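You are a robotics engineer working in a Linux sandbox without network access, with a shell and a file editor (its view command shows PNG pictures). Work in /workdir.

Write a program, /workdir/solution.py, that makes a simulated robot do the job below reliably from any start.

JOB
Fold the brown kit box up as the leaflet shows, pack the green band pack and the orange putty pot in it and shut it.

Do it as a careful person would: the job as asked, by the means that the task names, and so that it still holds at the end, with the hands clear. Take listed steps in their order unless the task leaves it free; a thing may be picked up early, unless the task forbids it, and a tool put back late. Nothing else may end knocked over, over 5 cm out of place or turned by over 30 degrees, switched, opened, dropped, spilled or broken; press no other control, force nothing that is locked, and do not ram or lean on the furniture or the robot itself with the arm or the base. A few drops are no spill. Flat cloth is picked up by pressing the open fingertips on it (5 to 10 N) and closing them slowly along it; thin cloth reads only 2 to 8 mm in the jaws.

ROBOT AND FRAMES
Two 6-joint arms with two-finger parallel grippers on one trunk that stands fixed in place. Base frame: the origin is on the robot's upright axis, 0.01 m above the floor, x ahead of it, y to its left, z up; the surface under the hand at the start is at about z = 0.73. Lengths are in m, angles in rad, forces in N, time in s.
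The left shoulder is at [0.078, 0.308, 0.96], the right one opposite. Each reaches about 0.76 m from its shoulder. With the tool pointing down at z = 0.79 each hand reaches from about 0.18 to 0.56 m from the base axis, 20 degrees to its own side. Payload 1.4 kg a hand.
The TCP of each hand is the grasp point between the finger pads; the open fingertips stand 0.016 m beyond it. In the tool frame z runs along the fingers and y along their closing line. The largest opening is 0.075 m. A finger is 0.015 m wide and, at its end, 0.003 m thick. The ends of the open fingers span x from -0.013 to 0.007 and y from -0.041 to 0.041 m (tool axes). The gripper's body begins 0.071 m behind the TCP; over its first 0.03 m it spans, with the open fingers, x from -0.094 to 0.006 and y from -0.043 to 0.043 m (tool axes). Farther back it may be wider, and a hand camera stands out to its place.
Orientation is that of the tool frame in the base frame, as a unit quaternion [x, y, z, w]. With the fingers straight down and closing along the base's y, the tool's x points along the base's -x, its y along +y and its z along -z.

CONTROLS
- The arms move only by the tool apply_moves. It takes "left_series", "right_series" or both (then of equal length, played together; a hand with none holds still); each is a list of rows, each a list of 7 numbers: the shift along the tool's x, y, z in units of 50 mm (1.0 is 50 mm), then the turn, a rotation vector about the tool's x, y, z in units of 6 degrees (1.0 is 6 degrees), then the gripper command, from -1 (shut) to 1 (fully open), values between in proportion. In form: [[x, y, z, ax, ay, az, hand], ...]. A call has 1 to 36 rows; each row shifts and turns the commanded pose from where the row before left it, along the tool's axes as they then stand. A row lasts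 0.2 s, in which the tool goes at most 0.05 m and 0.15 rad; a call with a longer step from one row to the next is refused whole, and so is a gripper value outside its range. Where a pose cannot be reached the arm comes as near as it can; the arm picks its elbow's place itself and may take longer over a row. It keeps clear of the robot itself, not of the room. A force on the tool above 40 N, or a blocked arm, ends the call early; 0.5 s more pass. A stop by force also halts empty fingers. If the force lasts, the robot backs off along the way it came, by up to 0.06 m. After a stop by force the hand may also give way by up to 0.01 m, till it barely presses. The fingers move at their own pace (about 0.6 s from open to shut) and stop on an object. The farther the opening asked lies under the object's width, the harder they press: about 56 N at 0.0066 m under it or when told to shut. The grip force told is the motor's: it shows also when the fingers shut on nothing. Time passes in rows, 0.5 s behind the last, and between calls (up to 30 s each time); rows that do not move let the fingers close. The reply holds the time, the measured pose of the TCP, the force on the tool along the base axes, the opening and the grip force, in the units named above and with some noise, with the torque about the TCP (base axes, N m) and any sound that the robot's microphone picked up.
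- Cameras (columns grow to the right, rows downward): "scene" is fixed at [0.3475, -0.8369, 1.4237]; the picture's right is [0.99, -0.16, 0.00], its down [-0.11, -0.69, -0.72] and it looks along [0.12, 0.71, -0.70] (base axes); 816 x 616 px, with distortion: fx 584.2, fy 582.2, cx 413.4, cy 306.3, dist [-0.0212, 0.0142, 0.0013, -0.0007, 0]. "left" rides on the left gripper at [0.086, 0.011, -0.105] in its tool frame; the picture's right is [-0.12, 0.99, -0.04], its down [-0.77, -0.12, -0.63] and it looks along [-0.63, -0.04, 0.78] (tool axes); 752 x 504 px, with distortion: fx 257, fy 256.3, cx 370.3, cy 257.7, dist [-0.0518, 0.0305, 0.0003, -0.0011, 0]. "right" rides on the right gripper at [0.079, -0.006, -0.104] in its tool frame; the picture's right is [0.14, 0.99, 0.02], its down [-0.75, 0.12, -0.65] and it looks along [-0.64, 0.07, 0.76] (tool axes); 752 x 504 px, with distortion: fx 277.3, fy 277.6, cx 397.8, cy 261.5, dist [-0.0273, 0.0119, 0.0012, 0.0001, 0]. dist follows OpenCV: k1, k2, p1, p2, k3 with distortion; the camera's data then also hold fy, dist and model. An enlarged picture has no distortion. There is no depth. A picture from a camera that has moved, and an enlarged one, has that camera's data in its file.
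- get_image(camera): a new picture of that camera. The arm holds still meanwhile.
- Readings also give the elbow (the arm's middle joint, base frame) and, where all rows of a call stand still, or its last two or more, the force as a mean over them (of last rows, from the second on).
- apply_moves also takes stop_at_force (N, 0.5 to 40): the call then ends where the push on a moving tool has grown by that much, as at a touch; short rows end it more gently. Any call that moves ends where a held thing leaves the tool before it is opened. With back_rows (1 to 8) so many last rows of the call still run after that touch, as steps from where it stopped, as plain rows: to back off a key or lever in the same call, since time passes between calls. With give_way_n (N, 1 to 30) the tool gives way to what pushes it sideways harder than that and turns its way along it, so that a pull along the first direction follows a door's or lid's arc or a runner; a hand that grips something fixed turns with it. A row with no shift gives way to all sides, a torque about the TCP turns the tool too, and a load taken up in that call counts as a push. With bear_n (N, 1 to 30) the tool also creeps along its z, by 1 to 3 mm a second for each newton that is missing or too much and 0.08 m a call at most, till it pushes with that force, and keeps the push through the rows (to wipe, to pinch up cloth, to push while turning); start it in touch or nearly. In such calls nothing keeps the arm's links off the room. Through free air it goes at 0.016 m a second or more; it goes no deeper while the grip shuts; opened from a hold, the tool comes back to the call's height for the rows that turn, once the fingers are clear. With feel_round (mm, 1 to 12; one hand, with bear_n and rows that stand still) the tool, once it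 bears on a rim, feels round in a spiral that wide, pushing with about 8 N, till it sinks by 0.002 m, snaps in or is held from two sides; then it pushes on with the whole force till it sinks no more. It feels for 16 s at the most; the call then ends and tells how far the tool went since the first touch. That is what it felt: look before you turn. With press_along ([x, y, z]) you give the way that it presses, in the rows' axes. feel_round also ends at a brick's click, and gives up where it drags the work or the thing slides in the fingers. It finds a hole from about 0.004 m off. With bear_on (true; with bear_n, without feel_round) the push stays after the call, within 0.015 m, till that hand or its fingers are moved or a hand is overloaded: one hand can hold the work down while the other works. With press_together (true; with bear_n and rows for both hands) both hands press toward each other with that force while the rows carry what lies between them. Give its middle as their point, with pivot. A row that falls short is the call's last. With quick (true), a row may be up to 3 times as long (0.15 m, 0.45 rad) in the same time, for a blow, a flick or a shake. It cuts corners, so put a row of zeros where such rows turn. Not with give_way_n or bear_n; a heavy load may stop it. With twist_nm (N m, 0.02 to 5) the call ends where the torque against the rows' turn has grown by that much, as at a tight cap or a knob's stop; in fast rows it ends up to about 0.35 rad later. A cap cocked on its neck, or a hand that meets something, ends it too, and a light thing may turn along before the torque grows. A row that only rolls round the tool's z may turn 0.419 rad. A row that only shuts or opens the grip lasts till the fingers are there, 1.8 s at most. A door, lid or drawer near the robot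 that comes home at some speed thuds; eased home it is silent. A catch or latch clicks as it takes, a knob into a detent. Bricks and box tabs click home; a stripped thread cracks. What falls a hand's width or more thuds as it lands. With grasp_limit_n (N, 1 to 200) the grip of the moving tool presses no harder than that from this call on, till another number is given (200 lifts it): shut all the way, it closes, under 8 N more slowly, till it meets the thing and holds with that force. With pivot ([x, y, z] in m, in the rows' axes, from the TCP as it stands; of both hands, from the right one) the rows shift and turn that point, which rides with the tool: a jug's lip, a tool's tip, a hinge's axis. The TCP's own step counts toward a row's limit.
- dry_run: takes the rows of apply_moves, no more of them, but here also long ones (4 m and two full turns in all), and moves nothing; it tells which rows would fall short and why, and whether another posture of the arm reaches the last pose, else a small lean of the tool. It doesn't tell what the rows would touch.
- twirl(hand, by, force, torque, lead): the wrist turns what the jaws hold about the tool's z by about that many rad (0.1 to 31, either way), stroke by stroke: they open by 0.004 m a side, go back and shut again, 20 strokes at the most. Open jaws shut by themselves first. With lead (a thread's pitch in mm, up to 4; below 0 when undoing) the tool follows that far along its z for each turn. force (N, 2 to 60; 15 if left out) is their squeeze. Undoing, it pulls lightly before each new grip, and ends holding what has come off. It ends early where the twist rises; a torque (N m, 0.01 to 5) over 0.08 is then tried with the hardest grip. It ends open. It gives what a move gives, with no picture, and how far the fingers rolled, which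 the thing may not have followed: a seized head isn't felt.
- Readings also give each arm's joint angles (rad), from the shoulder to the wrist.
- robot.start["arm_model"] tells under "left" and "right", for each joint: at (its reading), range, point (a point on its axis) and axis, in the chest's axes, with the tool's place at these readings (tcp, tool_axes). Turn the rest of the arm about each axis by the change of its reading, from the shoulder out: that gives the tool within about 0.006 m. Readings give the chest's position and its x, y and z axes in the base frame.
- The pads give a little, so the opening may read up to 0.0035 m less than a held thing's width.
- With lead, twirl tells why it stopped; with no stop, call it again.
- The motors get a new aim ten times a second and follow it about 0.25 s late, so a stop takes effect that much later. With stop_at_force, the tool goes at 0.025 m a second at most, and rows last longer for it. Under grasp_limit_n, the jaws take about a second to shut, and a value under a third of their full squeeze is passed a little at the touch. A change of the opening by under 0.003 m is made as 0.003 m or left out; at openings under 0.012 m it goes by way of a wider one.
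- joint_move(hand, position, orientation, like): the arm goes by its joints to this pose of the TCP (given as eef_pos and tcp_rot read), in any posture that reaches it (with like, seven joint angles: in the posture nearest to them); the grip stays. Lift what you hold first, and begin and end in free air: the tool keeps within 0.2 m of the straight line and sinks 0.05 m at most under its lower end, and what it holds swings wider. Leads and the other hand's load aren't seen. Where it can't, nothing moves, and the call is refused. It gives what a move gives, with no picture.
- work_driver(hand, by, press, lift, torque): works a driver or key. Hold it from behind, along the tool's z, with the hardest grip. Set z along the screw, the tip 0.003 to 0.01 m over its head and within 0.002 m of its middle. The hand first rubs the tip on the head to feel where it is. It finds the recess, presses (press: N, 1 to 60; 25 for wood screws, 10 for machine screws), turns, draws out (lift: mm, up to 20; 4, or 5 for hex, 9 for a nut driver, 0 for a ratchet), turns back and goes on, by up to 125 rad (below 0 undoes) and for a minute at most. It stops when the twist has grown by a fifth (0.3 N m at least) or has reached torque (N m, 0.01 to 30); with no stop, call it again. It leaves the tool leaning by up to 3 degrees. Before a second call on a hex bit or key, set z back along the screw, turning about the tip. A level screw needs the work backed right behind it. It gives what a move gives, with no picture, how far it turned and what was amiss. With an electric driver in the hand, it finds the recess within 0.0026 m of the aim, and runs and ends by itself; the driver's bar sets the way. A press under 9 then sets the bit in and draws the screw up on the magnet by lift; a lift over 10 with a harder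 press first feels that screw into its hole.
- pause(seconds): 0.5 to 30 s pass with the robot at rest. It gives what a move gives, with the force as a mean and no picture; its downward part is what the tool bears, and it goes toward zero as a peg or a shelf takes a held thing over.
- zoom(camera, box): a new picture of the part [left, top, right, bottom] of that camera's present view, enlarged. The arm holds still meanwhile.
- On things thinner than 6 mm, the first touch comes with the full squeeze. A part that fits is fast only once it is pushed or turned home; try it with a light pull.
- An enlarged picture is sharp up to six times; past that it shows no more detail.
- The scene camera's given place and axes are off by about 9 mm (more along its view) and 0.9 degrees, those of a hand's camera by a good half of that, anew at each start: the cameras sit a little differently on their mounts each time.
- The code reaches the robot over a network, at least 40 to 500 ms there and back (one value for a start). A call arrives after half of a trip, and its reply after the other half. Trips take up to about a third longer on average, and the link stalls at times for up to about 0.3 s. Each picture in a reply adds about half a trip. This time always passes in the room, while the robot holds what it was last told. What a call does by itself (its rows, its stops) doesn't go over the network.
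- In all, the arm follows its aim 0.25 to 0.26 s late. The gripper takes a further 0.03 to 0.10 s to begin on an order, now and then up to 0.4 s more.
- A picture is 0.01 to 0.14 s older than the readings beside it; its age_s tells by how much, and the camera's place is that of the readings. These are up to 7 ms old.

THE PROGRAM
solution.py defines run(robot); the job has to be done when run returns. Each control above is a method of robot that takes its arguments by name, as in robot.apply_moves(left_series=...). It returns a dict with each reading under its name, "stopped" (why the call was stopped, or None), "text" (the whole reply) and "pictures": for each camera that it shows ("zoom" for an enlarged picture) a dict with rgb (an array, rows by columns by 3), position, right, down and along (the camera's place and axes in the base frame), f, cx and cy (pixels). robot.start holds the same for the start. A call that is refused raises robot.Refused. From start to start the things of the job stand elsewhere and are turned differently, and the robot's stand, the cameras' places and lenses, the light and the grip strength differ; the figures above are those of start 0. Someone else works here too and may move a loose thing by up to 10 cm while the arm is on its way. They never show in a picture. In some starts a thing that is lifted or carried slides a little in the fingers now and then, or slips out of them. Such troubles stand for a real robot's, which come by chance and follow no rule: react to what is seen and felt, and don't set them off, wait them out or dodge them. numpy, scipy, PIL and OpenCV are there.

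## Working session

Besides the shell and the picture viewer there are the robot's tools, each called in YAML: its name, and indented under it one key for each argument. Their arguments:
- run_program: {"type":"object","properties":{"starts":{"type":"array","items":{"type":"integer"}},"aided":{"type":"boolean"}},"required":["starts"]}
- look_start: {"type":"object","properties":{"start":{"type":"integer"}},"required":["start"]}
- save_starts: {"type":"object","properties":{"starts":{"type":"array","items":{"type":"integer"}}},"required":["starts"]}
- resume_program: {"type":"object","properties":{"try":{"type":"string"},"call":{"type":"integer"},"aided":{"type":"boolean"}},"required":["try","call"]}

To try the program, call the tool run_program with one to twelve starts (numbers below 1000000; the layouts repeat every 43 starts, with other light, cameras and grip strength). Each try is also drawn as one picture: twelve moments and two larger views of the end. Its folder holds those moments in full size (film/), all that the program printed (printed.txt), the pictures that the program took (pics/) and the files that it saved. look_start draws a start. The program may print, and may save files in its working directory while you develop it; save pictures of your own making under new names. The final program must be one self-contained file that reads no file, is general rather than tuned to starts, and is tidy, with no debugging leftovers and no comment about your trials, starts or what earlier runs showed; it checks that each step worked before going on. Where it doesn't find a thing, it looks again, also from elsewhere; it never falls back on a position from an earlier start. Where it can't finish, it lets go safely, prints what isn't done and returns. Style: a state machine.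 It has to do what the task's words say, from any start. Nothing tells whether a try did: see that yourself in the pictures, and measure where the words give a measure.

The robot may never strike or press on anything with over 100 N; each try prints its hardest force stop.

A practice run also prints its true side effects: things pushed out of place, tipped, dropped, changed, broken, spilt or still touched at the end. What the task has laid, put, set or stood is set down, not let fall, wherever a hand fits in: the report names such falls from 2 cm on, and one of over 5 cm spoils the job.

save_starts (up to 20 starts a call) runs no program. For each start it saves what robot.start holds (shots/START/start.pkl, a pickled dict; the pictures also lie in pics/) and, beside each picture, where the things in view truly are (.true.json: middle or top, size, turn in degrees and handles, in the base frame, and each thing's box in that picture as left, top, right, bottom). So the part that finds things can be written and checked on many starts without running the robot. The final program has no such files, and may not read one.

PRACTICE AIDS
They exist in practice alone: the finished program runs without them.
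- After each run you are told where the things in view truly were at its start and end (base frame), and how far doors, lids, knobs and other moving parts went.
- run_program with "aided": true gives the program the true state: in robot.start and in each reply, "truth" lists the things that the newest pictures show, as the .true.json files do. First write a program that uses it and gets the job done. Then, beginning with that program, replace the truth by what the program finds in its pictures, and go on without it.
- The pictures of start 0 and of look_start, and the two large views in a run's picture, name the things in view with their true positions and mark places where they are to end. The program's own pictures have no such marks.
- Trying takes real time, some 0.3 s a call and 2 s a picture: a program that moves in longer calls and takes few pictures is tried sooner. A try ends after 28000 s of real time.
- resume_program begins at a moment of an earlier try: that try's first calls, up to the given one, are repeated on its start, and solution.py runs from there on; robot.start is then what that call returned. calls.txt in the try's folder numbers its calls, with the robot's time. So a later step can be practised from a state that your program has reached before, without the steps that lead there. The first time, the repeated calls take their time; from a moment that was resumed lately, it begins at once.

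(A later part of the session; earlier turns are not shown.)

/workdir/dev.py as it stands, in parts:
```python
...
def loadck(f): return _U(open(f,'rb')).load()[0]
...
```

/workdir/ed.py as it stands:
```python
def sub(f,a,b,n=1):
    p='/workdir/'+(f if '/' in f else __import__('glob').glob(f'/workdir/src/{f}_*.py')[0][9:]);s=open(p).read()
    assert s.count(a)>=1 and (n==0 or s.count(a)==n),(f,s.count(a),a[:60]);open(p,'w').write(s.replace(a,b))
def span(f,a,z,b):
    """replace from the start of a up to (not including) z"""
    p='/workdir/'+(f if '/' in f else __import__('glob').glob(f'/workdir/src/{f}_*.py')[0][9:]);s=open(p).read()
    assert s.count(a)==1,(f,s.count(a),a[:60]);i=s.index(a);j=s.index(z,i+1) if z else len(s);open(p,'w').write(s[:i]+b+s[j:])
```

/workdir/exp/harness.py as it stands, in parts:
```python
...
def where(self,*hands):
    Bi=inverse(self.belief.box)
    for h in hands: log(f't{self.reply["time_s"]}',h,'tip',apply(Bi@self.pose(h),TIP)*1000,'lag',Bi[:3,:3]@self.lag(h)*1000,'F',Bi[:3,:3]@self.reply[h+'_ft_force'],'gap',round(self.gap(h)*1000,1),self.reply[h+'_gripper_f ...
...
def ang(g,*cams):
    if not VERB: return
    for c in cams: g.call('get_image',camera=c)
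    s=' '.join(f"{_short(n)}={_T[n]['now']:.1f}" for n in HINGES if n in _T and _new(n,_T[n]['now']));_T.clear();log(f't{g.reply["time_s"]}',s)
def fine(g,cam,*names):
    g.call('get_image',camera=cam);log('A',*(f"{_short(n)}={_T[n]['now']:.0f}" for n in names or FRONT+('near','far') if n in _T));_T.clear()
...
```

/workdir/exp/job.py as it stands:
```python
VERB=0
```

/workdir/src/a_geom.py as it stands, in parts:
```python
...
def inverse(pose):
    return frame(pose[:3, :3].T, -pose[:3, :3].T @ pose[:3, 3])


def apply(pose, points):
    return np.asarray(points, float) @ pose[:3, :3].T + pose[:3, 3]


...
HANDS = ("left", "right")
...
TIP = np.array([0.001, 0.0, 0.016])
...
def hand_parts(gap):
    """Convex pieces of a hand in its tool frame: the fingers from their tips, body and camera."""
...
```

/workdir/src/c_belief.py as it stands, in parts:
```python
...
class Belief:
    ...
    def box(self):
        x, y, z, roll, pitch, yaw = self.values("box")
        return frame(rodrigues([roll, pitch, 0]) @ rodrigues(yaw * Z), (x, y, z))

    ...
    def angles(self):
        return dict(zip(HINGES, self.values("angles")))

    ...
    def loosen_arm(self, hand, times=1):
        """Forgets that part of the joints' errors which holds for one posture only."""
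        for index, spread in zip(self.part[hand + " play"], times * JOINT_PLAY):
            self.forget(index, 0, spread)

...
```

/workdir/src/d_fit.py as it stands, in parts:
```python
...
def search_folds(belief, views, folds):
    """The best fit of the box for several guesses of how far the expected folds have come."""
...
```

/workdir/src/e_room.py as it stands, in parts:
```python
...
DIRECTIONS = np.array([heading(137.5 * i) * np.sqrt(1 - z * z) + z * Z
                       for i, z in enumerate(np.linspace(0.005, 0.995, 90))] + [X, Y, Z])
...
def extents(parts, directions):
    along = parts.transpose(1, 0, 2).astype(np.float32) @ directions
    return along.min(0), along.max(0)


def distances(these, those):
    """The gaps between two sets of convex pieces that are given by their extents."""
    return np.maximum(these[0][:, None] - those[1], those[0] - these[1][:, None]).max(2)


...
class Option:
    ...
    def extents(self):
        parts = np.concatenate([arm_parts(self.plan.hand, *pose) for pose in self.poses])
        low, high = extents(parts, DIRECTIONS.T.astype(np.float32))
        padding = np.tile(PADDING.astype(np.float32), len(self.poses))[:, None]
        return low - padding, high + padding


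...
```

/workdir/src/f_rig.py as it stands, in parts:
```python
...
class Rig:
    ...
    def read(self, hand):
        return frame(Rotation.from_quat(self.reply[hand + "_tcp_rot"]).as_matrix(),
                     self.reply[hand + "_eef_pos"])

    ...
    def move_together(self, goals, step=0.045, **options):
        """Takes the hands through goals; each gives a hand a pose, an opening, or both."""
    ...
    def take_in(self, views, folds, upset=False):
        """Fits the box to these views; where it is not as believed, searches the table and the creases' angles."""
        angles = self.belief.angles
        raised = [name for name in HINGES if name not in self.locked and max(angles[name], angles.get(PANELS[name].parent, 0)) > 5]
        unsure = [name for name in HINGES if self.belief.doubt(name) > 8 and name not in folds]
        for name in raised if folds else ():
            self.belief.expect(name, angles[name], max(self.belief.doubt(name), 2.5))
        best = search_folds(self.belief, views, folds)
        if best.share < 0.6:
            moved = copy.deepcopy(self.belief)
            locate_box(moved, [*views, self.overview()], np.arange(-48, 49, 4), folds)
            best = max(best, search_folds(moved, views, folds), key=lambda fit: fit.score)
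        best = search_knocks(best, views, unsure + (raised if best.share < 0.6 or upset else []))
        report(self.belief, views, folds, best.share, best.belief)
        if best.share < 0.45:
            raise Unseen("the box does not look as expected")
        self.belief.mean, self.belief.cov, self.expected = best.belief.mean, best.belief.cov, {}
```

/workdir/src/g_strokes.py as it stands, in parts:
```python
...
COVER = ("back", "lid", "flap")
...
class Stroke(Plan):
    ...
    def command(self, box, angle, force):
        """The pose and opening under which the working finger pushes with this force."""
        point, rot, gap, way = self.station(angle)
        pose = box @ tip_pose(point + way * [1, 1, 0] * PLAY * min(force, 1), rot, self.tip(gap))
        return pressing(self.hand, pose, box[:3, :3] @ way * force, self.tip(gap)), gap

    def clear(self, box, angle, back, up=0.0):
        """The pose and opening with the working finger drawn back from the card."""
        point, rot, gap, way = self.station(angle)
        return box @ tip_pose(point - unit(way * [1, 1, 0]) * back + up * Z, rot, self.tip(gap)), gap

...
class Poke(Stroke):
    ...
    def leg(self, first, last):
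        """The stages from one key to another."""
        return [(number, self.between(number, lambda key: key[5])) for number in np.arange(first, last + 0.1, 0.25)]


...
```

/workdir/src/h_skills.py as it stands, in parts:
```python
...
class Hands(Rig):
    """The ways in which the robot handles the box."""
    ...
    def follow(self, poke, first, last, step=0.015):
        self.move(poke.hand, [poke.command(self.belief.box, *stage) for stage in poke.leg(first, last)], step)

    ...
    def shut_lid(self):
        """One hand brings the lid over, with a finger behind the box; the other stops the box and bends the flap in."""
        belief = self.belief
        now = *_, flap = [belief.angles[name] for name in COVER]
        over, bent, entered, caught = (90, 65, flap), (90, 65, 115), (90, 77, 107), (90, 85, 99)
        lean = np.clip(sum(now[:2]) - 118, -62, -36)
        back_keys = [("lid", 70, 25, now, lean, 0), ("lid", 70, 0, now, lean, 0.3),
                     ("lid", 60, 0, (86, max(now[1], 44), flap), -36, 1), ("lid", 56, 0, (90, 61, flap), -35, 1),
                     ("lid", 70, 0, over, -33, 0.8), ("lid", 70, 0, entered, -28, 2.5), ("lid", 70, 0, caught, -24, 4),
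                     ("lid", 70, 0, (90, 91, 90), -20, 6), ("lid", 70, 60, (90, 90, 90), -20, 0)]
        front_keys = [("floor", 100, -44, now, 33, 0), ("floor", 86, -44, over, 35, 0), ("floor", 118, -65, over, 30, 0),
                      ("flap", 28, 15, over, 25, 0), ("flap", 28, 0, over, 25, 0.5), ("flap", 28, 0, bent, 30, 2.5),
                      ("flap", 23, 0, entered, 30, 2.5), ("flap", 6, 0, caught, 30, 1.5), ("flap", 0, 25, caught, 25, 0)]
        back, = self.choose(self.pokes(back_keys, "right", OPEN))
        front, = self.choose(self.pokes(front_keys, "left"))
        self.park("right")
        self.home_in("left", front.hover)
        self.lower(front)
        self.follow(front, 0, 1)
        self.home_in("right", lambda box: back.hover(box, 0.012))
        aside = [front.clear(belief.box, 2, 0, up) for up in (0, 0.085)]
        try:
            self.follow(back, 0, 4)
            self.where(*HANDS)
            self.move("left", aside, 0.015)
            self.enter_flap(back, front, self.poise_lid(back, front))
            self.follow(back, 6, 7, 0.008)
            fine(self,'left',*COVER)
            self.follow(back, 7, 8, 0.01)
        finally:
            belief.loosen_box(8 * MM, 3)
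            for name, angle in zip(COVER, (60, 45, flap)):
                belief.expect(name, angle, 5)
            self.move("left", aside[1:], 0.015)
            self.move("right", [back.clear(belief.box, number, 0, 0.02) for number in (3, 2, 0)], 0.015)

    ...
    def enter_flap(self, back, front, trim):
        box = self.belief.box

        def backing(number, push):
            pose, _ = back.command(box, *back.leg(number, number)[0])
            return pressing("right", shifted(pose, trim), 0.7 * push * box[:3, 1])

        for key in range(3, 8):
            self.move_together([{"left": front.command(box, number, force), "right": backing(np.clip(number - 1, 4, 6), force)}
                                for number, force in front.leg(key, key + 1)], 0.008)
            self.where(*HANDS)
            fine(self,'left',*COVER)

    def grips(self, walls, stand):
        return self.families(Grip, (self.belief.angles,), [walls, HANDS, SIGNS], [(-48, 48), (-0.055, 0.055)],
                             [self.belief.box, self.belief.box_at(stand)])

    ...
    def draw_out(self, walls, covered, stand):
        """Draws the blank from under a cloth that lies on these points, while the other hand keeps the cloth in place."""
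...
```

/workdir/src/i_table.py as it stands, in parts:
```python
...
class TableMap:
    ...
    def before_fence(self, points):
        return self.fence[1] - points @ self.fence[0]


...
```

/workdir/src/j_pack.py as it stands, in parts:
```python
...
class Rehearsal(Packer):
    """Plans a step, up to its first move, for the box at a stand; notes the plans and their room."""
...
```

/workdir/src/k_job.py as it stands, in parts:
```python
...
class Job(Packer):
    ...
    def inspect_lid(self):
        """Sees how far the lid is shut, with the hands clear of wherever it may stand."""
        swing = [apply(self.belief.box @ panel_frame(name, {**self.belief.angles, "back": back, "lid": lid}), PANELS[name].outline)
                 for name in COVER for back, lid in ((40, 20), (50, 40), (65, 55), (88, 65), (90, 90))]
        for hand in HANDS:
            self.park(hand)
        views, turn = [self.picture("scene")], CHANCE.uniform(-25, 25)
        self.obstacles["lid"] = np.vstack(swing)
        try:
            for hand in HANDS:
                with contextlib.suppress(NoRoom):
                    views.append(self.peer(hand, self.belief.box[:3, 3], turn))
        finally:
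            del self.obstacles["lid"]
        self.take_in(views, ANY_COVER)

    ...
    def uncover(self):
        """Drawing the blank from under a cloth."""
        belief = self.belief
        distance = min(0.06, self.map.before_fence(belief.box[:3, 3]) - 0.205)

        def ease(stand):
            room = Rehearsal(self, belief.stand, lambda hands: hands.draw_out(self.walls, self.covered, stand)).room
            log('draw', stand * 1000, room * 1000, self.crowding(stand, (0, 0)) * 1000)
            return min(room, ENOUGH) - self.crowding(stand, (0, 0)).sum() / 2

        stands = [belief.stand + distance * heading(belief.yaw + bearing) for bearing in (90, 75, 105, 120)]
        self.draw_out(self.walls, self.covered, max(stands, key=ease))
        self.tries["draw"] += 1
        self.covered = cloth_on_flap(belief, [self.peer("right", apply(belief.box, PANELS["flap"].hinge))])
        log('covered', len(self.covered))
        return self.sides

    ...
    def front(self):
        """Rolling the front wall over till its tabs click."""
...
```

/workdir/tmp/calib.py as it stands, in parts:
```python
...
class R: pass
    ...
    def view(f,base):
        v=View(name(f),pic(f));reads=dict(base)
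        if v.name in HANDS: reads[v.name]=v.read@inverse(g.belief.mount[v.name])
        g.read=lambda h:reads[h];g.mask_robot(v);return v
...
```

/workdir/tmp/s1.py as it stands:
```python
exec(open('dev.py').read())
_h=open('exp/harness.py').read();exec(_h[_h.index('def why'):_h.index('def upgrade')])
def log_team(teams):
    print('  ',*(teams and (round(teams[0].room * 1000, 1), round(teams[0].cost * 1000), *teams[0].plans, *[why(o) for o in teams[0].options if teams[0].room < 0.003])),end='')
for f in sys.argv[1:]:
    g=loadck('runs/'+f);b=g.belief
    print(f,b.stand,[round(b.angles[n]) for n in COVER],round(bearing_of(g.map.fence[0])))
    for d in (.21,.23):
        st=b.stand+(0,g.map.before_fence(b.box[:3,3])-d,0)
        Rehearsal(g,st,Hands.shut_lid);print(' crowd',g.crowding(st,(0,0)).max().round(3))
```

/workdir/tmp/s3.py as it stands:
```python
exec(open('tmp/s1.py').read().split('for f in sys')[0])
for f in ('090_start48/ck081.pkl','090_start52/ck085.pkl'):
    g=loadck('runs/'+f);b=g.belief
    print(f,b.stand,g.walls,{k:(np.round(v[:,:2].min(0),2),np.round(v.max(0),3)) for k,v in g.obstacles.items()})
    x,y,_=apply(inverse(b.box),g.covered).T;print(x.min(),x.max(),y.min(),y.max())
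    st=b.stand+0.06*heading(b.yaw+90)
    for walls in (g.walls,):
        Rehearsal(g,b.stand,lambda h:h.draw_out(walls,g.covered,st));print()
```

```bash
cd /workdir && cat > tmp/f18.py <<'E'
from ed import *
sub('f','''        if best.share < 0.6:
            moved =''','''        if best.share < 0.7:
            bent = copy.deepcopy(self.belief)
            for hand in {view.name for view in views} & {*HANDS}:
                bent.loosen_arm(hand, 3.5)
            fit = search_folds(bent, views, folds)
            best = fit if fit.share > best.share + 0.08 and fit.found > best.found else best
        if best.share < 0.6:
            moved =''')
sub('f','where it is not as believed, searches the table and the creases\' angles.','where it is not as believed, doubts the arms, its place and its folds in turn.')
sub('k','''        self.draw_out(self.walls, self.covered, max(stands, key=ease))
        self.tries["draw"] += 1
''','''        with contextlib.suppress(NoRoom):
            self.draw_out(self.walls, self.covered, max(stands, key=ease))
        self.tries["draw"] += 1
''')
sub('h','''over, bent, entered, caught = (90, 65, flap), (90, 65, 115), (90, 77, 107), (90, 85, 99)''','''over, bent, entered, caught, home = (90, 65, flap), (90, 65, 115), (90, 77, 107), (90, 85, 99), (90, 91, 90)''')
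sub('h','''("lid", 70, 0, (90, 91, 90), -20, 6), ("lid", 70, 60, (90, 90, 90), -20, 0)]''','''("lid", 70, 0, home, -20, 6), ("lid", 70, 60, home, -20, 0)]''')
sub('h','''("flap", 6, 0, caught, 30, 1.5), ("flap", 0, 25, caught, 25, 0)]''','''("flap", 6, 0, caught, 30, 1.5), ("flap", 0, 25, caught, 25, 0),
                      ("flap", -25, 20, caught, 25, 0), ("lid", 135, 22, caught, 25, 0), ("lid", 135, 0, home, 25, 6),
                      ("lid", 135, 40, home, 25, 0)]''')
sub('h','''            self.follow(back, 6, 7, 0.008)
            fine(self,'left',*COVER)
''','''            self.follow(back, 6, 7, 0.008)
            fine(self,'left',*COVER)
            self.follow(front, 8, 11, 0.008)
            self.where(*HANDS)
            fine(self,'left',*COVER)
            self.follow(front, 11, 12)
''')
span('h','''        for key in range(3, 8):''','''    def grips''','''        for key in range(3, 8):
            self.move_together([{"left": front.command(box, number, force), "right": backing(np.clip(number - 1, 4, 6), force)}
                                for number, force in front.leg(key, key + 1)], 0.008)
            self.where(*HANDS)
            ang(self,'left')

''')
E
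PYTHONPATH=. python3 tmp/f18.py; cat ed.py; sed -n 72,91p exp/harness.py; sed -n 104,140p exp/harness.py; grep -n "def enter_flap" -A18 src/h_skills.py
```

```text
def sub(f,a,b,n=1):
    p='/workdir/'+(f if '/' in f else __import__('glob').glob(f'/workdir/src/{f}_*.py')[0][9:]);s=open(p).read()
    assert s.count(a)>=1 and (n==0 or s.count(a)==n),(f,s.count(a),a[:60]);open(p,'w').write(s.replace(a,b))
def span(f,a,z,b):
    """replace from the start of a up to (not including) z"""
    p='/workdir/'+(f if '/' in f else __import__('glob').glob(f'/workdir/src/{f}_*.py')[0][9:]);s=open(p).read()
    assert s.count(a)==1,(f,s.count(a),a[:60]);i=s.index(a);j=s.index(z,i+1) if z else len(s);open(p,'w').write(s[:i]+b+s[j:])
def main(robot):
    if 'FAKE' in globals() or not CK: g=Job(robot)
    else:
        g=restore(robot,CK);g.call('pause',seconds=.5);g.survey=getattr(g,g.state)
    g.run()
def ang(g,*cams):
    if not VERB: return
    for c in cams: g.call('get_image',camera=c)
    s=' '.join(f"{_short(n)}={_T[n]['now']:.1f}" for n in HINGES if n in _T and _new(n,_T[n]['now']));_T.clear();log(f't{g.reply["time_s"]}',s)
def fine(g,cam,*names):
    g.call('get_image',camera=cam);log('A',*(f"{_short(n)}={_T[n]['now']:.0f}" for n in names or FRONT+('near','far') if n in _T));_T.clear()
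_REH=[0];_ri=Rehearsal.__init__
def _rinit(*a):
    _REH[0]=1
    try: _ri(*a)
    finally: _REH[0]=0
Rehearsal.__init__=_rinit
def log_team(teams):
    if not _REH[0] or 'FAKE' in globals() and teams and teams[0].room<0: log('rehearsed' if _REH[0] else 'roomiest', *(teams and (round(teams[0].room * 1000, 1), round(teams[0].cost * 1000), *teams[0].plans, *[why(o) for o in teams[0].options if teams[0].room < 0])))
def why(o):
    g=_restore(*a);upgrade(g.belief);return g
484:    def enter_flap(self, back, front, trim):
485-        box = self.belief.box
486-
487-        def backing(number, push):
488-            pose, _ = back.command(box, *back.leg(number, number)[0])
489-            return pressing("right", shifted(pose, trim), 0.7 * push * box[:3, 1])
490-
491-        for key in range(3, 8):
492-            self.move_together([{"left": front.command(box, number, force), "right": backing(np.clip(number - 1, 4, 6), force)}
493-                                for number, force in front.leg(key, key + 1)], 0.008)
494-            self.where(*HANDS)
495-            ang(self,'left')
496-
497-    def grips(self, walls, stand):
498-        return self.families(Grip, (self.belief.angles,), [walls, HANDS, SIGNS], [(-48, 48), (-0.055, 0.055)],
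499-                             [self.belief.box, self.belief.box_at(stand)])
500-
501-    def grip_wall(self, grip):
502-        self.lift_off()
```

```bash
cd /workdir && cat > tmp/s4.py <<'E'
exec(open('tmp/s1.py').read().split('for f in sys')[0])
for f in ('090_start57/ck709.pkl','090_start15/ck698.pkl','090_start18/ck665.pkl'):
    g=loadck('runs/'+f);b=g.belief
    st=b.stand+(0,g.map.before_fence(b.box[:3,3])-.232,0)
    r=Rehearsal(g,st,Hands.shut_lid);print();(bk,),(fr,)=r.plans;box=r.belief.box
    D=DIRECTIONS.T.astype('f4')
    for k in (7,8,9,10,11,12):
        P=[np.array([apply(p,x) for x in hand_parts(gap)]) for p,gap in (bk.clear(box,7,0),fr.clear(box,k,0))]
        print(k,round(distances(extents(P[0],D),extents(P[1],D)).min()*1000),apply(inverse(box)@fr.clear(box,k,0)[0],TIP)*1000,end=' | ')
    print()
E
python3 tmp/s4.py; python3 tmp/s3.py | tail -1; rm -f tmp/m.png; python3 tmp/mp.py 090_start{48,18,52} 089_start{1,19}; ./mk exp/job.py; ./FK 1 7 2>&1 | tail -8
```

```text
   2.4 17 Poke right lid at5 f-1 p16 s0.1 g75 ['1:2 p7-lid']   13.7 1 Poke left lid at0 f-1 p3 s-0.1 g0
7 80 [ 0.01 74.69 60.11] | 8 105 [  0.01 100.05  64.35] | 9 105 [ 0.01 96.8  89.64] | 10 59 [ 0.01 50.68 91.27] | 11 59 [ 0.01 53.56 55.24] | 12 63 [ 0.01 54.26 95.24] | 
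   3.8 6 Poke right lid at-0 f-1 p12 s-0.1 g75   7.7 9 Poke left lid at-0 f-1 p28 s-0.1 g0
7 79 [-0.09 74.69 60.11] | 8 104 [ -0.09 100.05  64.35] | 9 105 [-0.09 96.8  89.64] | 10 59 [-0.09 50.68 91.27] | 11 58 [-0.09 53.56 55.24] | 12 62 [-0.09 54.26 95.24] | 
   6.6 3 Poke right lid at0 f-1 p5 s0.0 g75   9.9 2 Poke left lid at-0 f-1 p3 s0.0 g0
7 80 [-0.19 74.69 60.11] | 8 105 [ -0.19 100.05  64.35] | 9 106 [-0.19 96.8  89.64] | 10 60 [-0.19 50.68 91.27] | 11 59 [-0.19 53.56 55.24] | 12 63 [-0.19 54.26 95.24] | 
   9.6 27 Hold right [  -6. -286.] lean [ 3. 15.] x [-0.47 -0.85] Grip left far at-53 f1 p-44 g0
1 cpu65 t1053 n439 short0 shifts6
7 cpu140 t1124 n452 short0 shifts8

Tuck-l-far:6(3) Tuck-l-near:-1(9) Prise-r-near:9(2) Poke-r-lid:2(1) 
```

View /workdir/tmp/m.png

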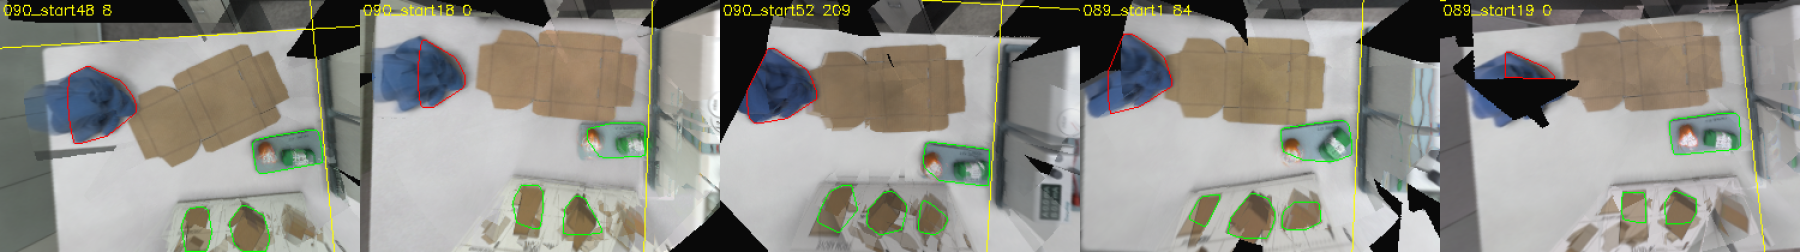

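run_program:
  starts: [20,21,22,23,24,25,26,27,28,29,30,52]
  aided: true

```text
start 20: the program ran to its end; ended at 1905 s after 874 calls; force stops 0; side effects: kit band is still touched; picture: runs/091_start20/film.png
truly, at the start (base frame, m): brown kit box middle [0.463, -0.063, 0.749], turned -180.0 degrees; green band pack middle [0.707, 0.067, 0.767], turned -116.0 degrees; brown kit box inside top [0.463, -0.065, 0.751], turned -180.0 degrees; orange putty pot middle [0.655, -0.039, 0.77], turned -157.0 degrees; brown kit box right back ear middle [0.345, -0.171, 0.749], turned to 0.0 degrees (shut 90.0, open 0.0); brown kit box right front ear middle [0.345, 0.044, 0.749], turned to -0.0 degrees (shut 90.0, open 0.0); brown kit box right side middle [0.345, -0.063, 0.749], turned to 0.0 degrees (shut 90.0, open 0.0); brown kit box right lid wing middle [0.355, -0.278, 0.749], turned to 0.0 degrees (shut 90.0, open 0.0); brown kit box inner wall middle [0.463, 0.104, 0.749], turned to -0.0 degrees (shut 90.0, open 0.0); brown kit box wall top middle [0.463, 0.075, 0.749], turned to -0.0 degrees (shut 90.0, open 0.0); brown kit box back wall middle [0.463, -0.171, 0.749], turned to -0.0 degrees (shut 90.0, open 0.0); suction unit middle [0.483, 0.254, 0.806], turned 174.0 degrees; brown kit box front wall middle [0.463, 0.045, 0.749], turned to -0.0 degrees (shut 90.0, open 0.0); brown kit box lid middle [0.463, -0.274, 0.749], turned to 0.0 degrees (shut 90.0, open 0.0); green plug middle [0.393, 0.352, 0.765], turned 84.0 degrees; yellow plug middle [0.397, 0.383, 0.765], turned 83.0 degrees
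truly, at the end (base frame, m): brown kit box middle [0.37, 0.019, 0.749], turned -164.0 degrees; green band pack middle [0.355, 0.023, 0.862], turned 91.0 degrees; brown kit box inside top [0.371, 0.018, 0.751], turned -164.0 degrees; orange putty pot middle [0.391, 0.031, 0.763], turned -173.0 degrees; brown kit box inner wall middle [0.346, 0.106, 0.805], turned to 69.0 degrees (shut 90.0, open 0.0); brown kit box wall top middle [0.339, 0.131, 0.794], turned to 43.8 degrees (shut 90.0, open 0.0); brown kit box right front ear middle [0.286, 0.081, 0.779], turned to 82.9 degrees (shut 90.0, open 0.0); brown kit box front wall middle [0.344, 0.115, 0.77], turned to 50.0 degrees (shut 90.0, open 0.0); brown kit box left front ear middle [0.412, 0.116, 0.779], turned to 81.9 degrees (shut 90.0, open 0.0); brown kit box right side middle [0.28, -0.006, 0.776], turned to 84.8 degrees (shut 90.0, open 0.0); brown kit box left side middle [0.461, 0.045, 0.776], turned to 83.6 degrees (shut 90.0, open 0.0); brown kit box right back ear middle [0.329, -0.074, 0.779], turned to 88.1 degrees (shut 90.0, open 0.0); brown kit box left back ear middle [0.454, -0.036, 0.779], turned to 95.8 degrees (shut 90.0, open 0.0); brown kit box back wall middle [0.398, -0.082, 0.762], turned to 28.9 degrees (shut 90.0, open 0.0); brown kit box right lid wing middle [0.335, -0.168, 0.845], turned to 97.0 degrees (shut 90.0, open 0.0); brown kit box lid middle [0.419, -0.157, 0.828], turned to 15.2 degrees (shut 90.0, open 0.0)
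truly, parts that move: brown kit box right back ear turns from 90 (shut) to 0 (open) degrees: 0 at the start, -18.2 to 165.6 on the way, 88.1 at the end; brown kit box right front ear turns from 90 (shut) to 0 (open) degrees: -0 at the start, -18.3 to 138.4 on the way, 82.9 at the end; brown kit box right side turns from 90 (shut) to 0 (open) degrees: 0 at the start, 0 to 142.9 on the way, 84.8 at the end; brown kit box right lid wing turns from 90 (shut) to 0 (open) degrees: 0 at the start, 0 to 166.3 on the way, 97 at the end; brown kit box inner wall turns from 90 (shut) to 0 (open) degrees: -0 at the start, -0 to 121.7 on the way, 69 at the end; brown kit box wall top turns from 90 (shut) to 0 (open) degrees: -0 at the start, -0 to 80.3 on the way, 43.8 at the end; brown kit box back wall turns from 90 (shut) to 0 (open) degrees: -0 at the start, -1.5 to 72.9 on the way, 28.9 at the end; brown kit box front wall turns from 90 (shut) to 0 (open) degrees: -0 at the start, -0 to 93.7 on the way, 50 at the end
Not done: packing the band pack and the putty pot, and all that follows it (the box does not look as expected).

start 21: the program ran to its end; ended at 1539 s after 719 calls; force stops 0; side effects: none; picture: runs/091_start21/film.png
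truly, at the start (base frame, m): brown kit box middle [0.416, -0.194, 0.747], turned 165.0 degrees; green band pack middle [0.657, 0.032, 0.764], turned 102.0 degrees; brown kit box inside top [0.416, -0.196, 0.748], turned 165.0 degrees; orange putty pot middle [0.638, -0.063, 0.767], turned -100.0 degrees; blue plug middle [0.309, 0.395, 0.762], turned 89.0 degrees; red plug middle [0.309, 0.364, 0.762], turned -89.0 degrees; black plug middle [0.309, 0.333, 0.762], turned 89.0 degrees; yellow plug middle [0.309, 0.302, 0.762], turned 89.0 degrees; green plug middle [0.309, 0.271, 0.762], turned 90.0 degrees; brown kit box lid flap middle [0.335, -0.493, 0.747], turned to 0.0 degrees (shut 90.0, open 0.0); brown kit box right lid wing middle [0.256, -0.374, 0.747], turned to 0.0 degrees (shut 90.0, open 0.0); suction unit middle [0.407, 0.183, 0.804], turned 180.0 degrees; brown kit box lid middle [0.361, -0.398, 0.747], turned to 0.0 degrees (shut 90.0, open 0.0); blue lead middle [0.538, 0.394, 0.758]; red lead middle [0.538, 0.363, 0.758]; black lead middle [0.538, 0.331, 0.758]
truly, at the end (base frame, m): brown kit box middle [0.393, -0.089, 0.747], turned 176.0 degrees; blue shorts middle [0.448, -0.622, 0.778], its own corners (two of the hem, then the upper outer ends) [[0.397, -0.614, 0.746], [0.404, -0.733, 0.747], [0.512, -0.746, 0.75], [0.538, -0.597, 0.748]], the middle of its top edge [0.466, -0.701, 0.747], 19% lying open; suction unit middle [0.407, 0.183, 0.804], turned 180.0 degrees; brown kit box right back ear middle [0.325, -0.163, 0.773], turned to 89.8 degrees (shut 90.0, open 0.0); black lead middle [0.538, 0.331, 0.758]; brown kit box back wall middle [0.387, -0.172, 0.773], turned to 87.8 degrees (shut 90.0, open 0.0); yellow lead middle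 [0.538, 0.301, 0.758]; green lead middle [0.538, 0.27, 0.758]; electrotherapy board middle [0.538, 0.272, 0.75], turned 180.0 degrees
truly, parts that move: brown kit box lid flap turns from 90 (shut) to 0 (open) degrees: 0 at the start, 0 to 121.5 on the way, 85.2 at the end; brown kit box right lid wing turns from 90 (shut) to 0 (open) degrees: 0 at the start, 0 to 163.7 on the way, 94.6 at the end; brown kit box lid turns from 90 (shut) to 0 (open) degrees: 0 at the start, -0.4 to 94.7 on the way, 94.7 at the end; brown kit box right back ear turns from 90 (shut) to 0 (open) degrees: 0 at the start, -28.1 to 170.1 on the way, 89.8 at the end; brown kit box left lid wing turns from 90 (shut) to 0 (open) degrees: 0 at the start, 0 to 164.6 on the way, 97.5 at the end; brown kit box back wall turns from 90 (shut) to 0 (open) degrees: -0 at the start, -1.5 to 90.9 on the way, 87.8 at the end; brown kit box right side turns from 90 (shut) to 0 (open) degrees: 0 at the start, 0 to 147 on the way, 90 at the end; brown kit box front wall turns from 90 (shut) to 0 (open) degrees: -0 at the start, -0 to 93.1 on the way, 89.6 at the end

start 22: the program ran to its end; ended at 1870 s after 806 calls; force stops 1, the hardest at 40 N; side effects: none; picture: runs/091_start22/film.png
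truly, at the start (base frame, m): brown kit box middle [0.368, -0.175, 0.746], turned -176.0 degrees; green band pack middle [0.63, -0.001, 0.764], turned 95.0 degrees; brown kit box inside top [0.368, -0.176, 0.748], turned -176.0 degrees; orange putty pot middle [0.622, -0.129, 0.767], turned -134.0 degrees; blue plug middle [0.253, 0.362, 0.762], turned 90.0 degrees; red plug middle [0.254, 0.331, 0.762], turned -88.0 degrees; black plug middle [0.254, 0.3, 0.762], turned 90.0 degrees; brown kit box back wall middle [0.376, -0.283, 0.746], turned to -0.0 degrees (shut 90.0, open 0.0); brown kit box right side middle [0.25, -0.184, 0.746], turned to 0.0 degrees (shut 90.0, open 0.0); brown kit box right back ear middle [0.258, -0.291, 0.746], turned to 0.0 degrees (shut 90.0, open 0.0); yellow plug middle [0.254, 0.269, 0.762], turned 90.0 degrees; brown kit box front wall middle [0.36, -0.067, 0.746], turned to -0.0 degrees (shut 90.0, open 0.0); green plug middle [0.255, 0.238, 0.762], turned 90.0 degrees; brown kit box left side middle [0.485, -0.166, 0.746], turned to 0.0 degrees (shut 90.0, open 0.0); brown kit box right front ear middle [0.242, -0.076, 0.746], turned to -0.0 degrees (shut 90.0, open 0.0); brown kit box left back ear middle [0.493, -0.273, 0.746], turned to 0.0 degrees (shut 90.0, open 0.0)
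truly, at the end (base frame, m): brown kit box middle [0.382, -0.134, 0.746], turned -177.0 degrees; black plug middle [0.254, 0.3, 0.762], turned 90.0 degrees; yellow plug middle [0.254, 0.269, 0.762], turned 90.0 degrees; green plug middle [0.255, 0.238, 0.762], turned 90.0 degrees; blue shorts middle [0.408, -0.653, 0.778], its own corners (two of the hem, then the upper outer ends) [[0.357, -0.645, 0.746], [0.365, -0.764, 0.746], [0.474, -0.776, 0.75], [0.498, -0.626, 0.748]], the middle of its top edge [0.428, -0.732, 0.746], 19% lying open; blue lead middle [0.482, 0.365, 0.758]; red lead middle [0.482, 0.333, 0.758]; brown kit box right back ear middle [0.324, -0.215, 0.773], turned to 89.6 degrees (shut 90.0, open 0.0); brown kit box back wall middle [0.386, -0.217, 0.773], turned to 87.8 degrees (shut 90.0, open 0.0); suction unit middle [0.355, 0.151, 0.803], turned -179.0 degrees; electrotherapy board middle [0.484, 0.242, 0.75], turned -179.0 degrees; brown kit box right lid wing middle [0.297, -0.143, 0.776], turned to 93.0 degrees (shut 90.0, open 0.0); brown kit box right side middle [0.291, -0.138, 0.773], turned to 89.7 degrees (shut 90.0, open 0.0); brown kit box lid middle [0.383, -0.141, 0.796], turned to 94.7 degrees (shut 90.0, open 0.0)
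truly, parts that move: brown kit box back wall turns from 90 (shut) to 0 (open) degrees: -0 at the start, -1.4 to 90.7 on the way, 87.8 at the end; brown kit box right side turns from 90 (shut) to 0 (open) degrees: 0 at the start, 0 to 145.8 on the way, 89.7 at the end; brown kit box right back ear turns from 90 (shut) to 0 (open) degrees: 0 at the start, -26.7 to 168.8 on the way, 89.6 at the end; brown kit box front wall turns from 90 (shut) to 0 (open) degrees: -0 at the start, -1.5 to 93.7 on the way, 89.5 at the end; brown kit box left side turns from 90 (shut) to 0 (open) degrees: 0 at the start, 0 to 144.6 on the way, 89.7 at the end; brown kit box right front ear turns from 90 (shut) to 0 (open) degrees: -0 at the start, -26.7 to 122.9 on the way, 89.6 at the end; brown kit box left back ear turns from 90 (shut) to 0 (open) degrees: 0 at the start, -23.1 to 158.8 on the way, 89.5 at the end; brown kit box wall top turns from 90 (shut) to 0 (open) degrees: -0 at the start, -0.3 to 97.2 on the way, 89.1 at the end

start 23: the program ran to its end; ended at 1642 s after 727 calls; force stops 0; side effects: none; picture: runs/091_start23/film.png
truly, at the start (base frame, m): brown kit box middle [0.419, -0.172, 0.749], turned -155.0 degrees; green band pack middle [0.706, -0.01, 0.766], turned 31.0 degrees; brown kit box inside top [0.42, -0.173, 0.75], turned -155.0 degrees; orange putty pot middle [0.675, -0.155, 0.769], turned 4.0 degrees; brown kit box right side middle [0.312, -0.221, 0.749], turned to -0.0 degrees (shut 90.0, open 0.0); brown kit box right back ear middle [0.357, -0.319, 0.749], turned to 0.0 degrees (shut 90.0, open 0.0); blue plug middle [0.328, 0.366, 0.764], turned 88.0 degrees; brown kit box right front ear middle [0.267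, -0.123, 0.749], turned to -0.0 degrees (shut 90.0, open 0.0); red plug middle [0.328, 0.335, 0.764], turned -90.0 degrees; black plug middle [0.328, 0.304, 0.764], turned 88.0 degrees; brown kit box back wall middle [0.465, -0.27, 0.749], turned to -0.0 degrees (shut 90.0, open 0.0); brown kit box front wall middle [0.374, -0.073, 0.749], turned to -0.0 degrees (shut 90.0, open 0.0); yellow plug middle [0.327, 0.273, 0.764], turned 88.0 degrees; brown kit box wall top middle [0.362, -0.046, 0.749], turned to -0.0 degrees (shut 90.0, open 0.0); green plug middle [0.327, 0.242, 0.764], turned 89.0 degrees; brown kit box right lid wing middle [0.412, -0.412, 0.749], turned to 0.0 degrees (shut 90.0, open 0.0)
truly, at the end (base frame, m): brown kit box middle [0.393, -0.145, 0.749], turned -176.0 degrees; blue plug middle [0.328, 0.366, 0.764], turned 88.0 degrees; red plug middle [0.328, 0.335, 0.764], turned -90.0 degrees; black plug middle [0.328, 0.304, 0.764], turned 88.0 degrees; yellow plug middle [0.327, 0.273, 0.764], turned 88.0 degrees; green plug middle [0.327, 0.242, 0.764], turned 89.0 degrees; blue shorts middle [0.459, -0.652, 0.78], its own corners (two of the hem, then the upper outer ends) [[0.408, -0.643, 0.749], [0.414, -0.762, 0.749], [0.522, -0.777, 0.752], [0.549, -0.628, 0.75]], the middle of its top edge [0.477, -0.731, 0.749], 19% lying open; brown kit box right back ear middle [0.337, -0.227, 0.775], turned to 89.5 degrees (shut 90.0, open 0.0); brown kit box back wall middle [0.399, -0.227, 0.776], turned to 87.8 degrees (shut 90.0, open 0.0); brown kit box right lid wing middle [0.307, -0.155, 0.778], turned to 91.4 degrees (shut 90.0, open 0.0); blue lead middle [0.557, 0.364, 0.76]; brown kit box right side middle [0.302, -0.151, 0.776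], turned to 90.1 degrees (shut 90.0, open 0.0); brown kit box lid middle [0.394, -0.152, 0.799], turned to 94.7 degrees (shut 90.0, open 0.0); red lead middle [0.557, 0.332, 0.76]; suction unit middle [0.425, 0.153, 0.806], turned 179.0 degrees; black lead middle [0.557, 0.301, 0.76]
truly, parts that move: brown kit box right side turns from 90 (shut) to 0 (open) degrees: -0 at the start, -0 to 148.6 on the way, 90.1 at the end; brown kit box right back ear turns from 90 (shut) to 0 (open) degrees: 0 at the start, -35.9 to 151.8 on the way, 89.5 at the end; brown kit box right front ear turns from 90 (shut) to 0 (open) degrees: -0 at the start, -36 to 134.3 on the way, 89.6 at the end; brown kit box back wall turns from 90 (shut) to 0 (open) degrees: -0 at the start, -2 to 90.5 on the way, 87.8 at the end; brown kit box front wall turns from 90 (shut) to 0 (open) degrees: -0 at the start, -0 to 90.5 on the way, 89.6 at the end; brown kit box wall top turns from 90 (shut) to 0 (open) degrees: -0 at the start, -0.2 to 97.3 on the way, 79.9 at the end; brown kit box right lid wing turns from 90 (shut) to 0 (open) degrees: 0 at the start, 0 to 156.8 on the way, 91.4 at the end; brown kit box inner wall turns from 90 (shut) to 0 (open) degrees: -0 at the start, -0 to 111.6 on the way, 99.2 at the end

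start 24: the program ran to its end; ended at 2109 s after 944 calls; force stops 0; side effects: none; picture: runs/091_start24/film.png
truly, at the start (base frame, m): brown kit box middle [0.333, -0.166, 0.738], turned 177.0 degrees; green band pack middle [0.601, -0.022, 0.755], turned 75.0 degrees; brown kit box inside top [0.333, -0.168, 0.739], turned 177.0 degrees; orange putty pot middle [0.573, -0.145, 0.758], turned 165.0 degrees; brown kit box back wall middle [0.328, -0.274, 0.738], turned to -0.0 degrees (shut 90.0, open 0.0); brown kit box right back ear middle [0.21, -0.268, 0.738], turned to 0.0 degrees (shut 90.0, open 0.0); blue plug middle [0.265, 0.367, 0.753], turned 88.0 degrees; brown kit box lid middle [0.323, -0.377, 0.738], turned to 0.0 degrees (shut 90.0, open 0.0); red plug middle [0.265, 0.335, 0.753], turned -90.0 degrees; brown kit box right side middle [0.215, -0.161, 0.738], turned to -0.0 degrees (shut 90.0, open 0.0); brown kit box right lid wing middle [0.216, -0.376, 0.738], turned to 0.0 degrees (shut 90.0, open 0.0); black plug middle [0.264, 0.305, 0.753], turned 88.0 degrees; brown kit box left back ear middle [0.446, -0.279, 0.738], turned to 0.0 degrees (shut 90.0, open 0.0); yellow plug middle [0.263, 0.274, 0.753], turned 88.0 degrees; brown kit box left side middle [0.451, -0.172, 0.738], turned to 0.0 degrees (shut 90.0, open 0.0); brown kit box left lid wing middle [0.431, -0.386, 0.738], turned to 0.0 degrees (shut 90.0, open 0.0)
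truly, at the end (base frame, m): brown kit box middle [0.379, -0.138, 0.738], turned -168.0 degrees; blue shorts middle [0.388, -0.653, 0.769], its own corners (two of the hem, then the upper outer ends) [[0.337, -0.643, 0.738], [0.341, -0.763, 0.738], [0.449, -0.778, 0.741], [0.478, -0.629, 0.739]], the middle of its top edge [0.405, -0.732, 0.738], 19% lying open; brown kit box right back ear middle [0.335, -0.228, 0.764], turned to 89.5 degrees (shut 90.0, open 0.0); blue lead middle [0.494, 0.362, 0.749]; brown kit box back wall middle [0.397, -0.219, 0.764], turned to 87.8 degrees (shut 90.0, open 0.0); suction unit middle [0.36, 0.153, 0.795], turned 179.0 degrees; brown kit box right lid wing middle [0.298, -0.161, 0.767], turned to 98.3 degrees (shut 90.0, open 0.0); brown kit box right side middle [0.29, -0.158, 0.764], turned to 89.7 degrees (shut 90.0, open 0.0); brown kit box lid middle [0.381, -0.145, 0.787], turned to 94.7 degrees (shut 90.0, open 0.0); electrotherapy board middle [0.492, 0.24, 0.741], turned 179.0 degrees
truly, parts that move: brown kit box back wall turns from 90 (shut) to 0 (open) degrees: -0 at the start, -1.2 to 90.6 on the way, 87.8 at the end; brown kit box right back ear turns from 90 (shut) to 0 (open) degrees: 0 at the start, -27.9 to 161.9 on the way, 89.5 at the end; brown kit box lid turns from 90 (shut) to 0 (open) degrees: 0 at the start, -0.2 to 94.7 on the way, 94.7 at the end; brown kit box right side turns from 90 (shut) to 0 (open) degrees: -0 at the start, -0 to 146.4 on the way, 89.7 at the end; brown kit box right lid wing turns from 90 (shut) to 0 (open) degrees: 0 at the start, 0 to 166.6 on the way, 98.3 at the end; brown kit box left back ear turns from 90 (shut) to 0 (open) degrees: 0 at the start, -19.2 to 163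 on the way, 94.5 at the end; brown kit box left side turns from 90 (shut) to 0 (open) degrees: 0 at the start, 0 to 143.1 on the way, 89.7 at the end; brown kit box left lid wing turns from 90 (shut) to 0 (open) degrees: 0 at the start, 0 to 161.7 on the way, 95.7 at the end

start 25: the program ran to its end; ended at 743 s after 378 calls; force stops 0; side effects: none; picture: runs/091_start25/film.png
truly, at the start (base frame, m): brown kit box middle [0.261, -0.173, 0.737], turned -174.0 degrees; green band pack middle [0.525, -0.002, 0.755], turned 107.0 degrees; brown kit box inside top [0.261, -0.175, 0.739], turned -174.0 degrees; orange putty pot middle [0.513, -0.126, 0.758], turned 170.0 degrees; blue lead middle [0.439, 0.363, 0.749]; brown kit box left back ear middle [0.39, -0.267, 0.737], turned to 0.0 degrees (shut 90.0, open 0.0); red lead middle [0.436, 0.332, 0.749]; brown kit box left lid wing middle [0.391, -0.375, 0.737], turned to 0.0 degrees (shut 90.0, open 0.0); black lead middle [0.434, 0.3, 0.749]; brown kit box back wall middle [0.273, -0.281, 0.737], turned to -0.0 degrees (shut 90.0, open 0.0); yellow lead middle [0.431, 0.27, 0.749]; brown kit box lid middle [0.284, -0.383, 0.737], turned to 0.0 degrees (shut 90.0, open 0.0); brown kit box left side middle [0.378, -0.16, 0.737], turned to 0.0 degrees (shut 90.0, open 0.0); blue plug middle [0.211, 0.384, 0.753], turned 84.0 degrees; green lead middle [0.428, 0.239, 0.749]; red plug middle [0.208, 0.353, 0.753], turned -94.0 degrees
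truly, at the end (base frame, m): brown kit box middle [0.21, -0.138, 0.737], turned 171.0 degrees; green band pack middle [0.525, -0.002, 0.755], turned 107.0 degrees; brown kit box inside top [0.21, -0.14, 0.739], turned 171.0 degrees; orange putty pot middle [0.513, -0.126, 0.758], turned 170.0 degrees; red plug middle [0.208, 0.353, 0.753], turned -94.0 degrees; blue shorts middle [0.26, -0.642, 0.769], its own corners (two of the hem, then the upper outer ends) [[0.21, -0.629, 0.737], [0.205, -0.748, 0.737], [0.312, -0.771, 0.741], [0.351, -0.625, 0.739]], the middle of its top edge [0.271, -0.722, 0.737], 19% lying open; brown kit box left lid wing middle [0.281, -0.367, 0.737], turned to 0.0 degrees (shut 90.0, open 0.0); brown kit box lid flap middle [0.16, -0.444, 0.738], turned to 0.3 degrees (shut 90.0, open 0.0); brown kit box lid middle [0.176, -0.347, 0.737], turned to -0.0 degrees (shut 90.0, open 0.0); blue lead middle [0.439, 0.363, 0.749]; brown kit box left back ear middle [0.301, -0.262, 0.757], turned to -5.2 degrees (shut 90.0, open 0.0); red lead middle [0.436, 0.332, 0.749]; black lead middle [0.434, 0.3, 0.749]; yellow lead middle [0.431, 0.27, 0.749]; brown kit box back wall middle [0.192, -0.245, 0.737], turned to 0.0 degrees (shut 90.0, open 0.0); brown kit box right lid wing middle [0.069, -0.333, 0.737], turned to 0.0 degrees (shut 90.0, open 0.0)
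truly, parts that move: brown kit box left back ear turns from 90 (shut) to 0 (open) degrees: 0 at the start, -18 to 0 on the way, -5.2 at the end; brown kit box left lid wing turns from 90 (shut) to 0 (open) degrees: 0 at the start, 0 to 0 on the way, 0 at the end; brown kit box back wall turns from 90 (shut) to 0 (open) degrees: -0 at the start, -2.1 to 0.1 on the way, 0 at the end; brown kit box lid turns from 90 (shut) to 0 (open) degrees: 0 at the start, -0.9 to 0 on the way, -0 at the end; brown kit box left side turns from 90 (shut) to 0 (open) degrees: 0 at the start, 0 to 89.6 on the way, 51.8 at the end; brown kit box lid flap turns from 90 (shut) to 0 (open) degrees: 0 at the start, 0 to 0.3 on the way, 0.3 at the end; brown kit box right lid wing turns from 90 (shut) to 0 (open) degrees: 0 at the start, 0 to 0 on the way, 0 at the end; brown kit box right back ear turns from 90 (shut) to 0 (open) degrees: 0 at the start, 0 to 0.2 on the way, 0.2 at the end
Not done: folding the sides up, and all that follows it (the far panel does not stay folded).

start 26: the program ran to its end; ended at 1767 s after 818 calls; force stops 1, the hardest at 43 N; side effects: none; picture: runs/091_start26/film.png
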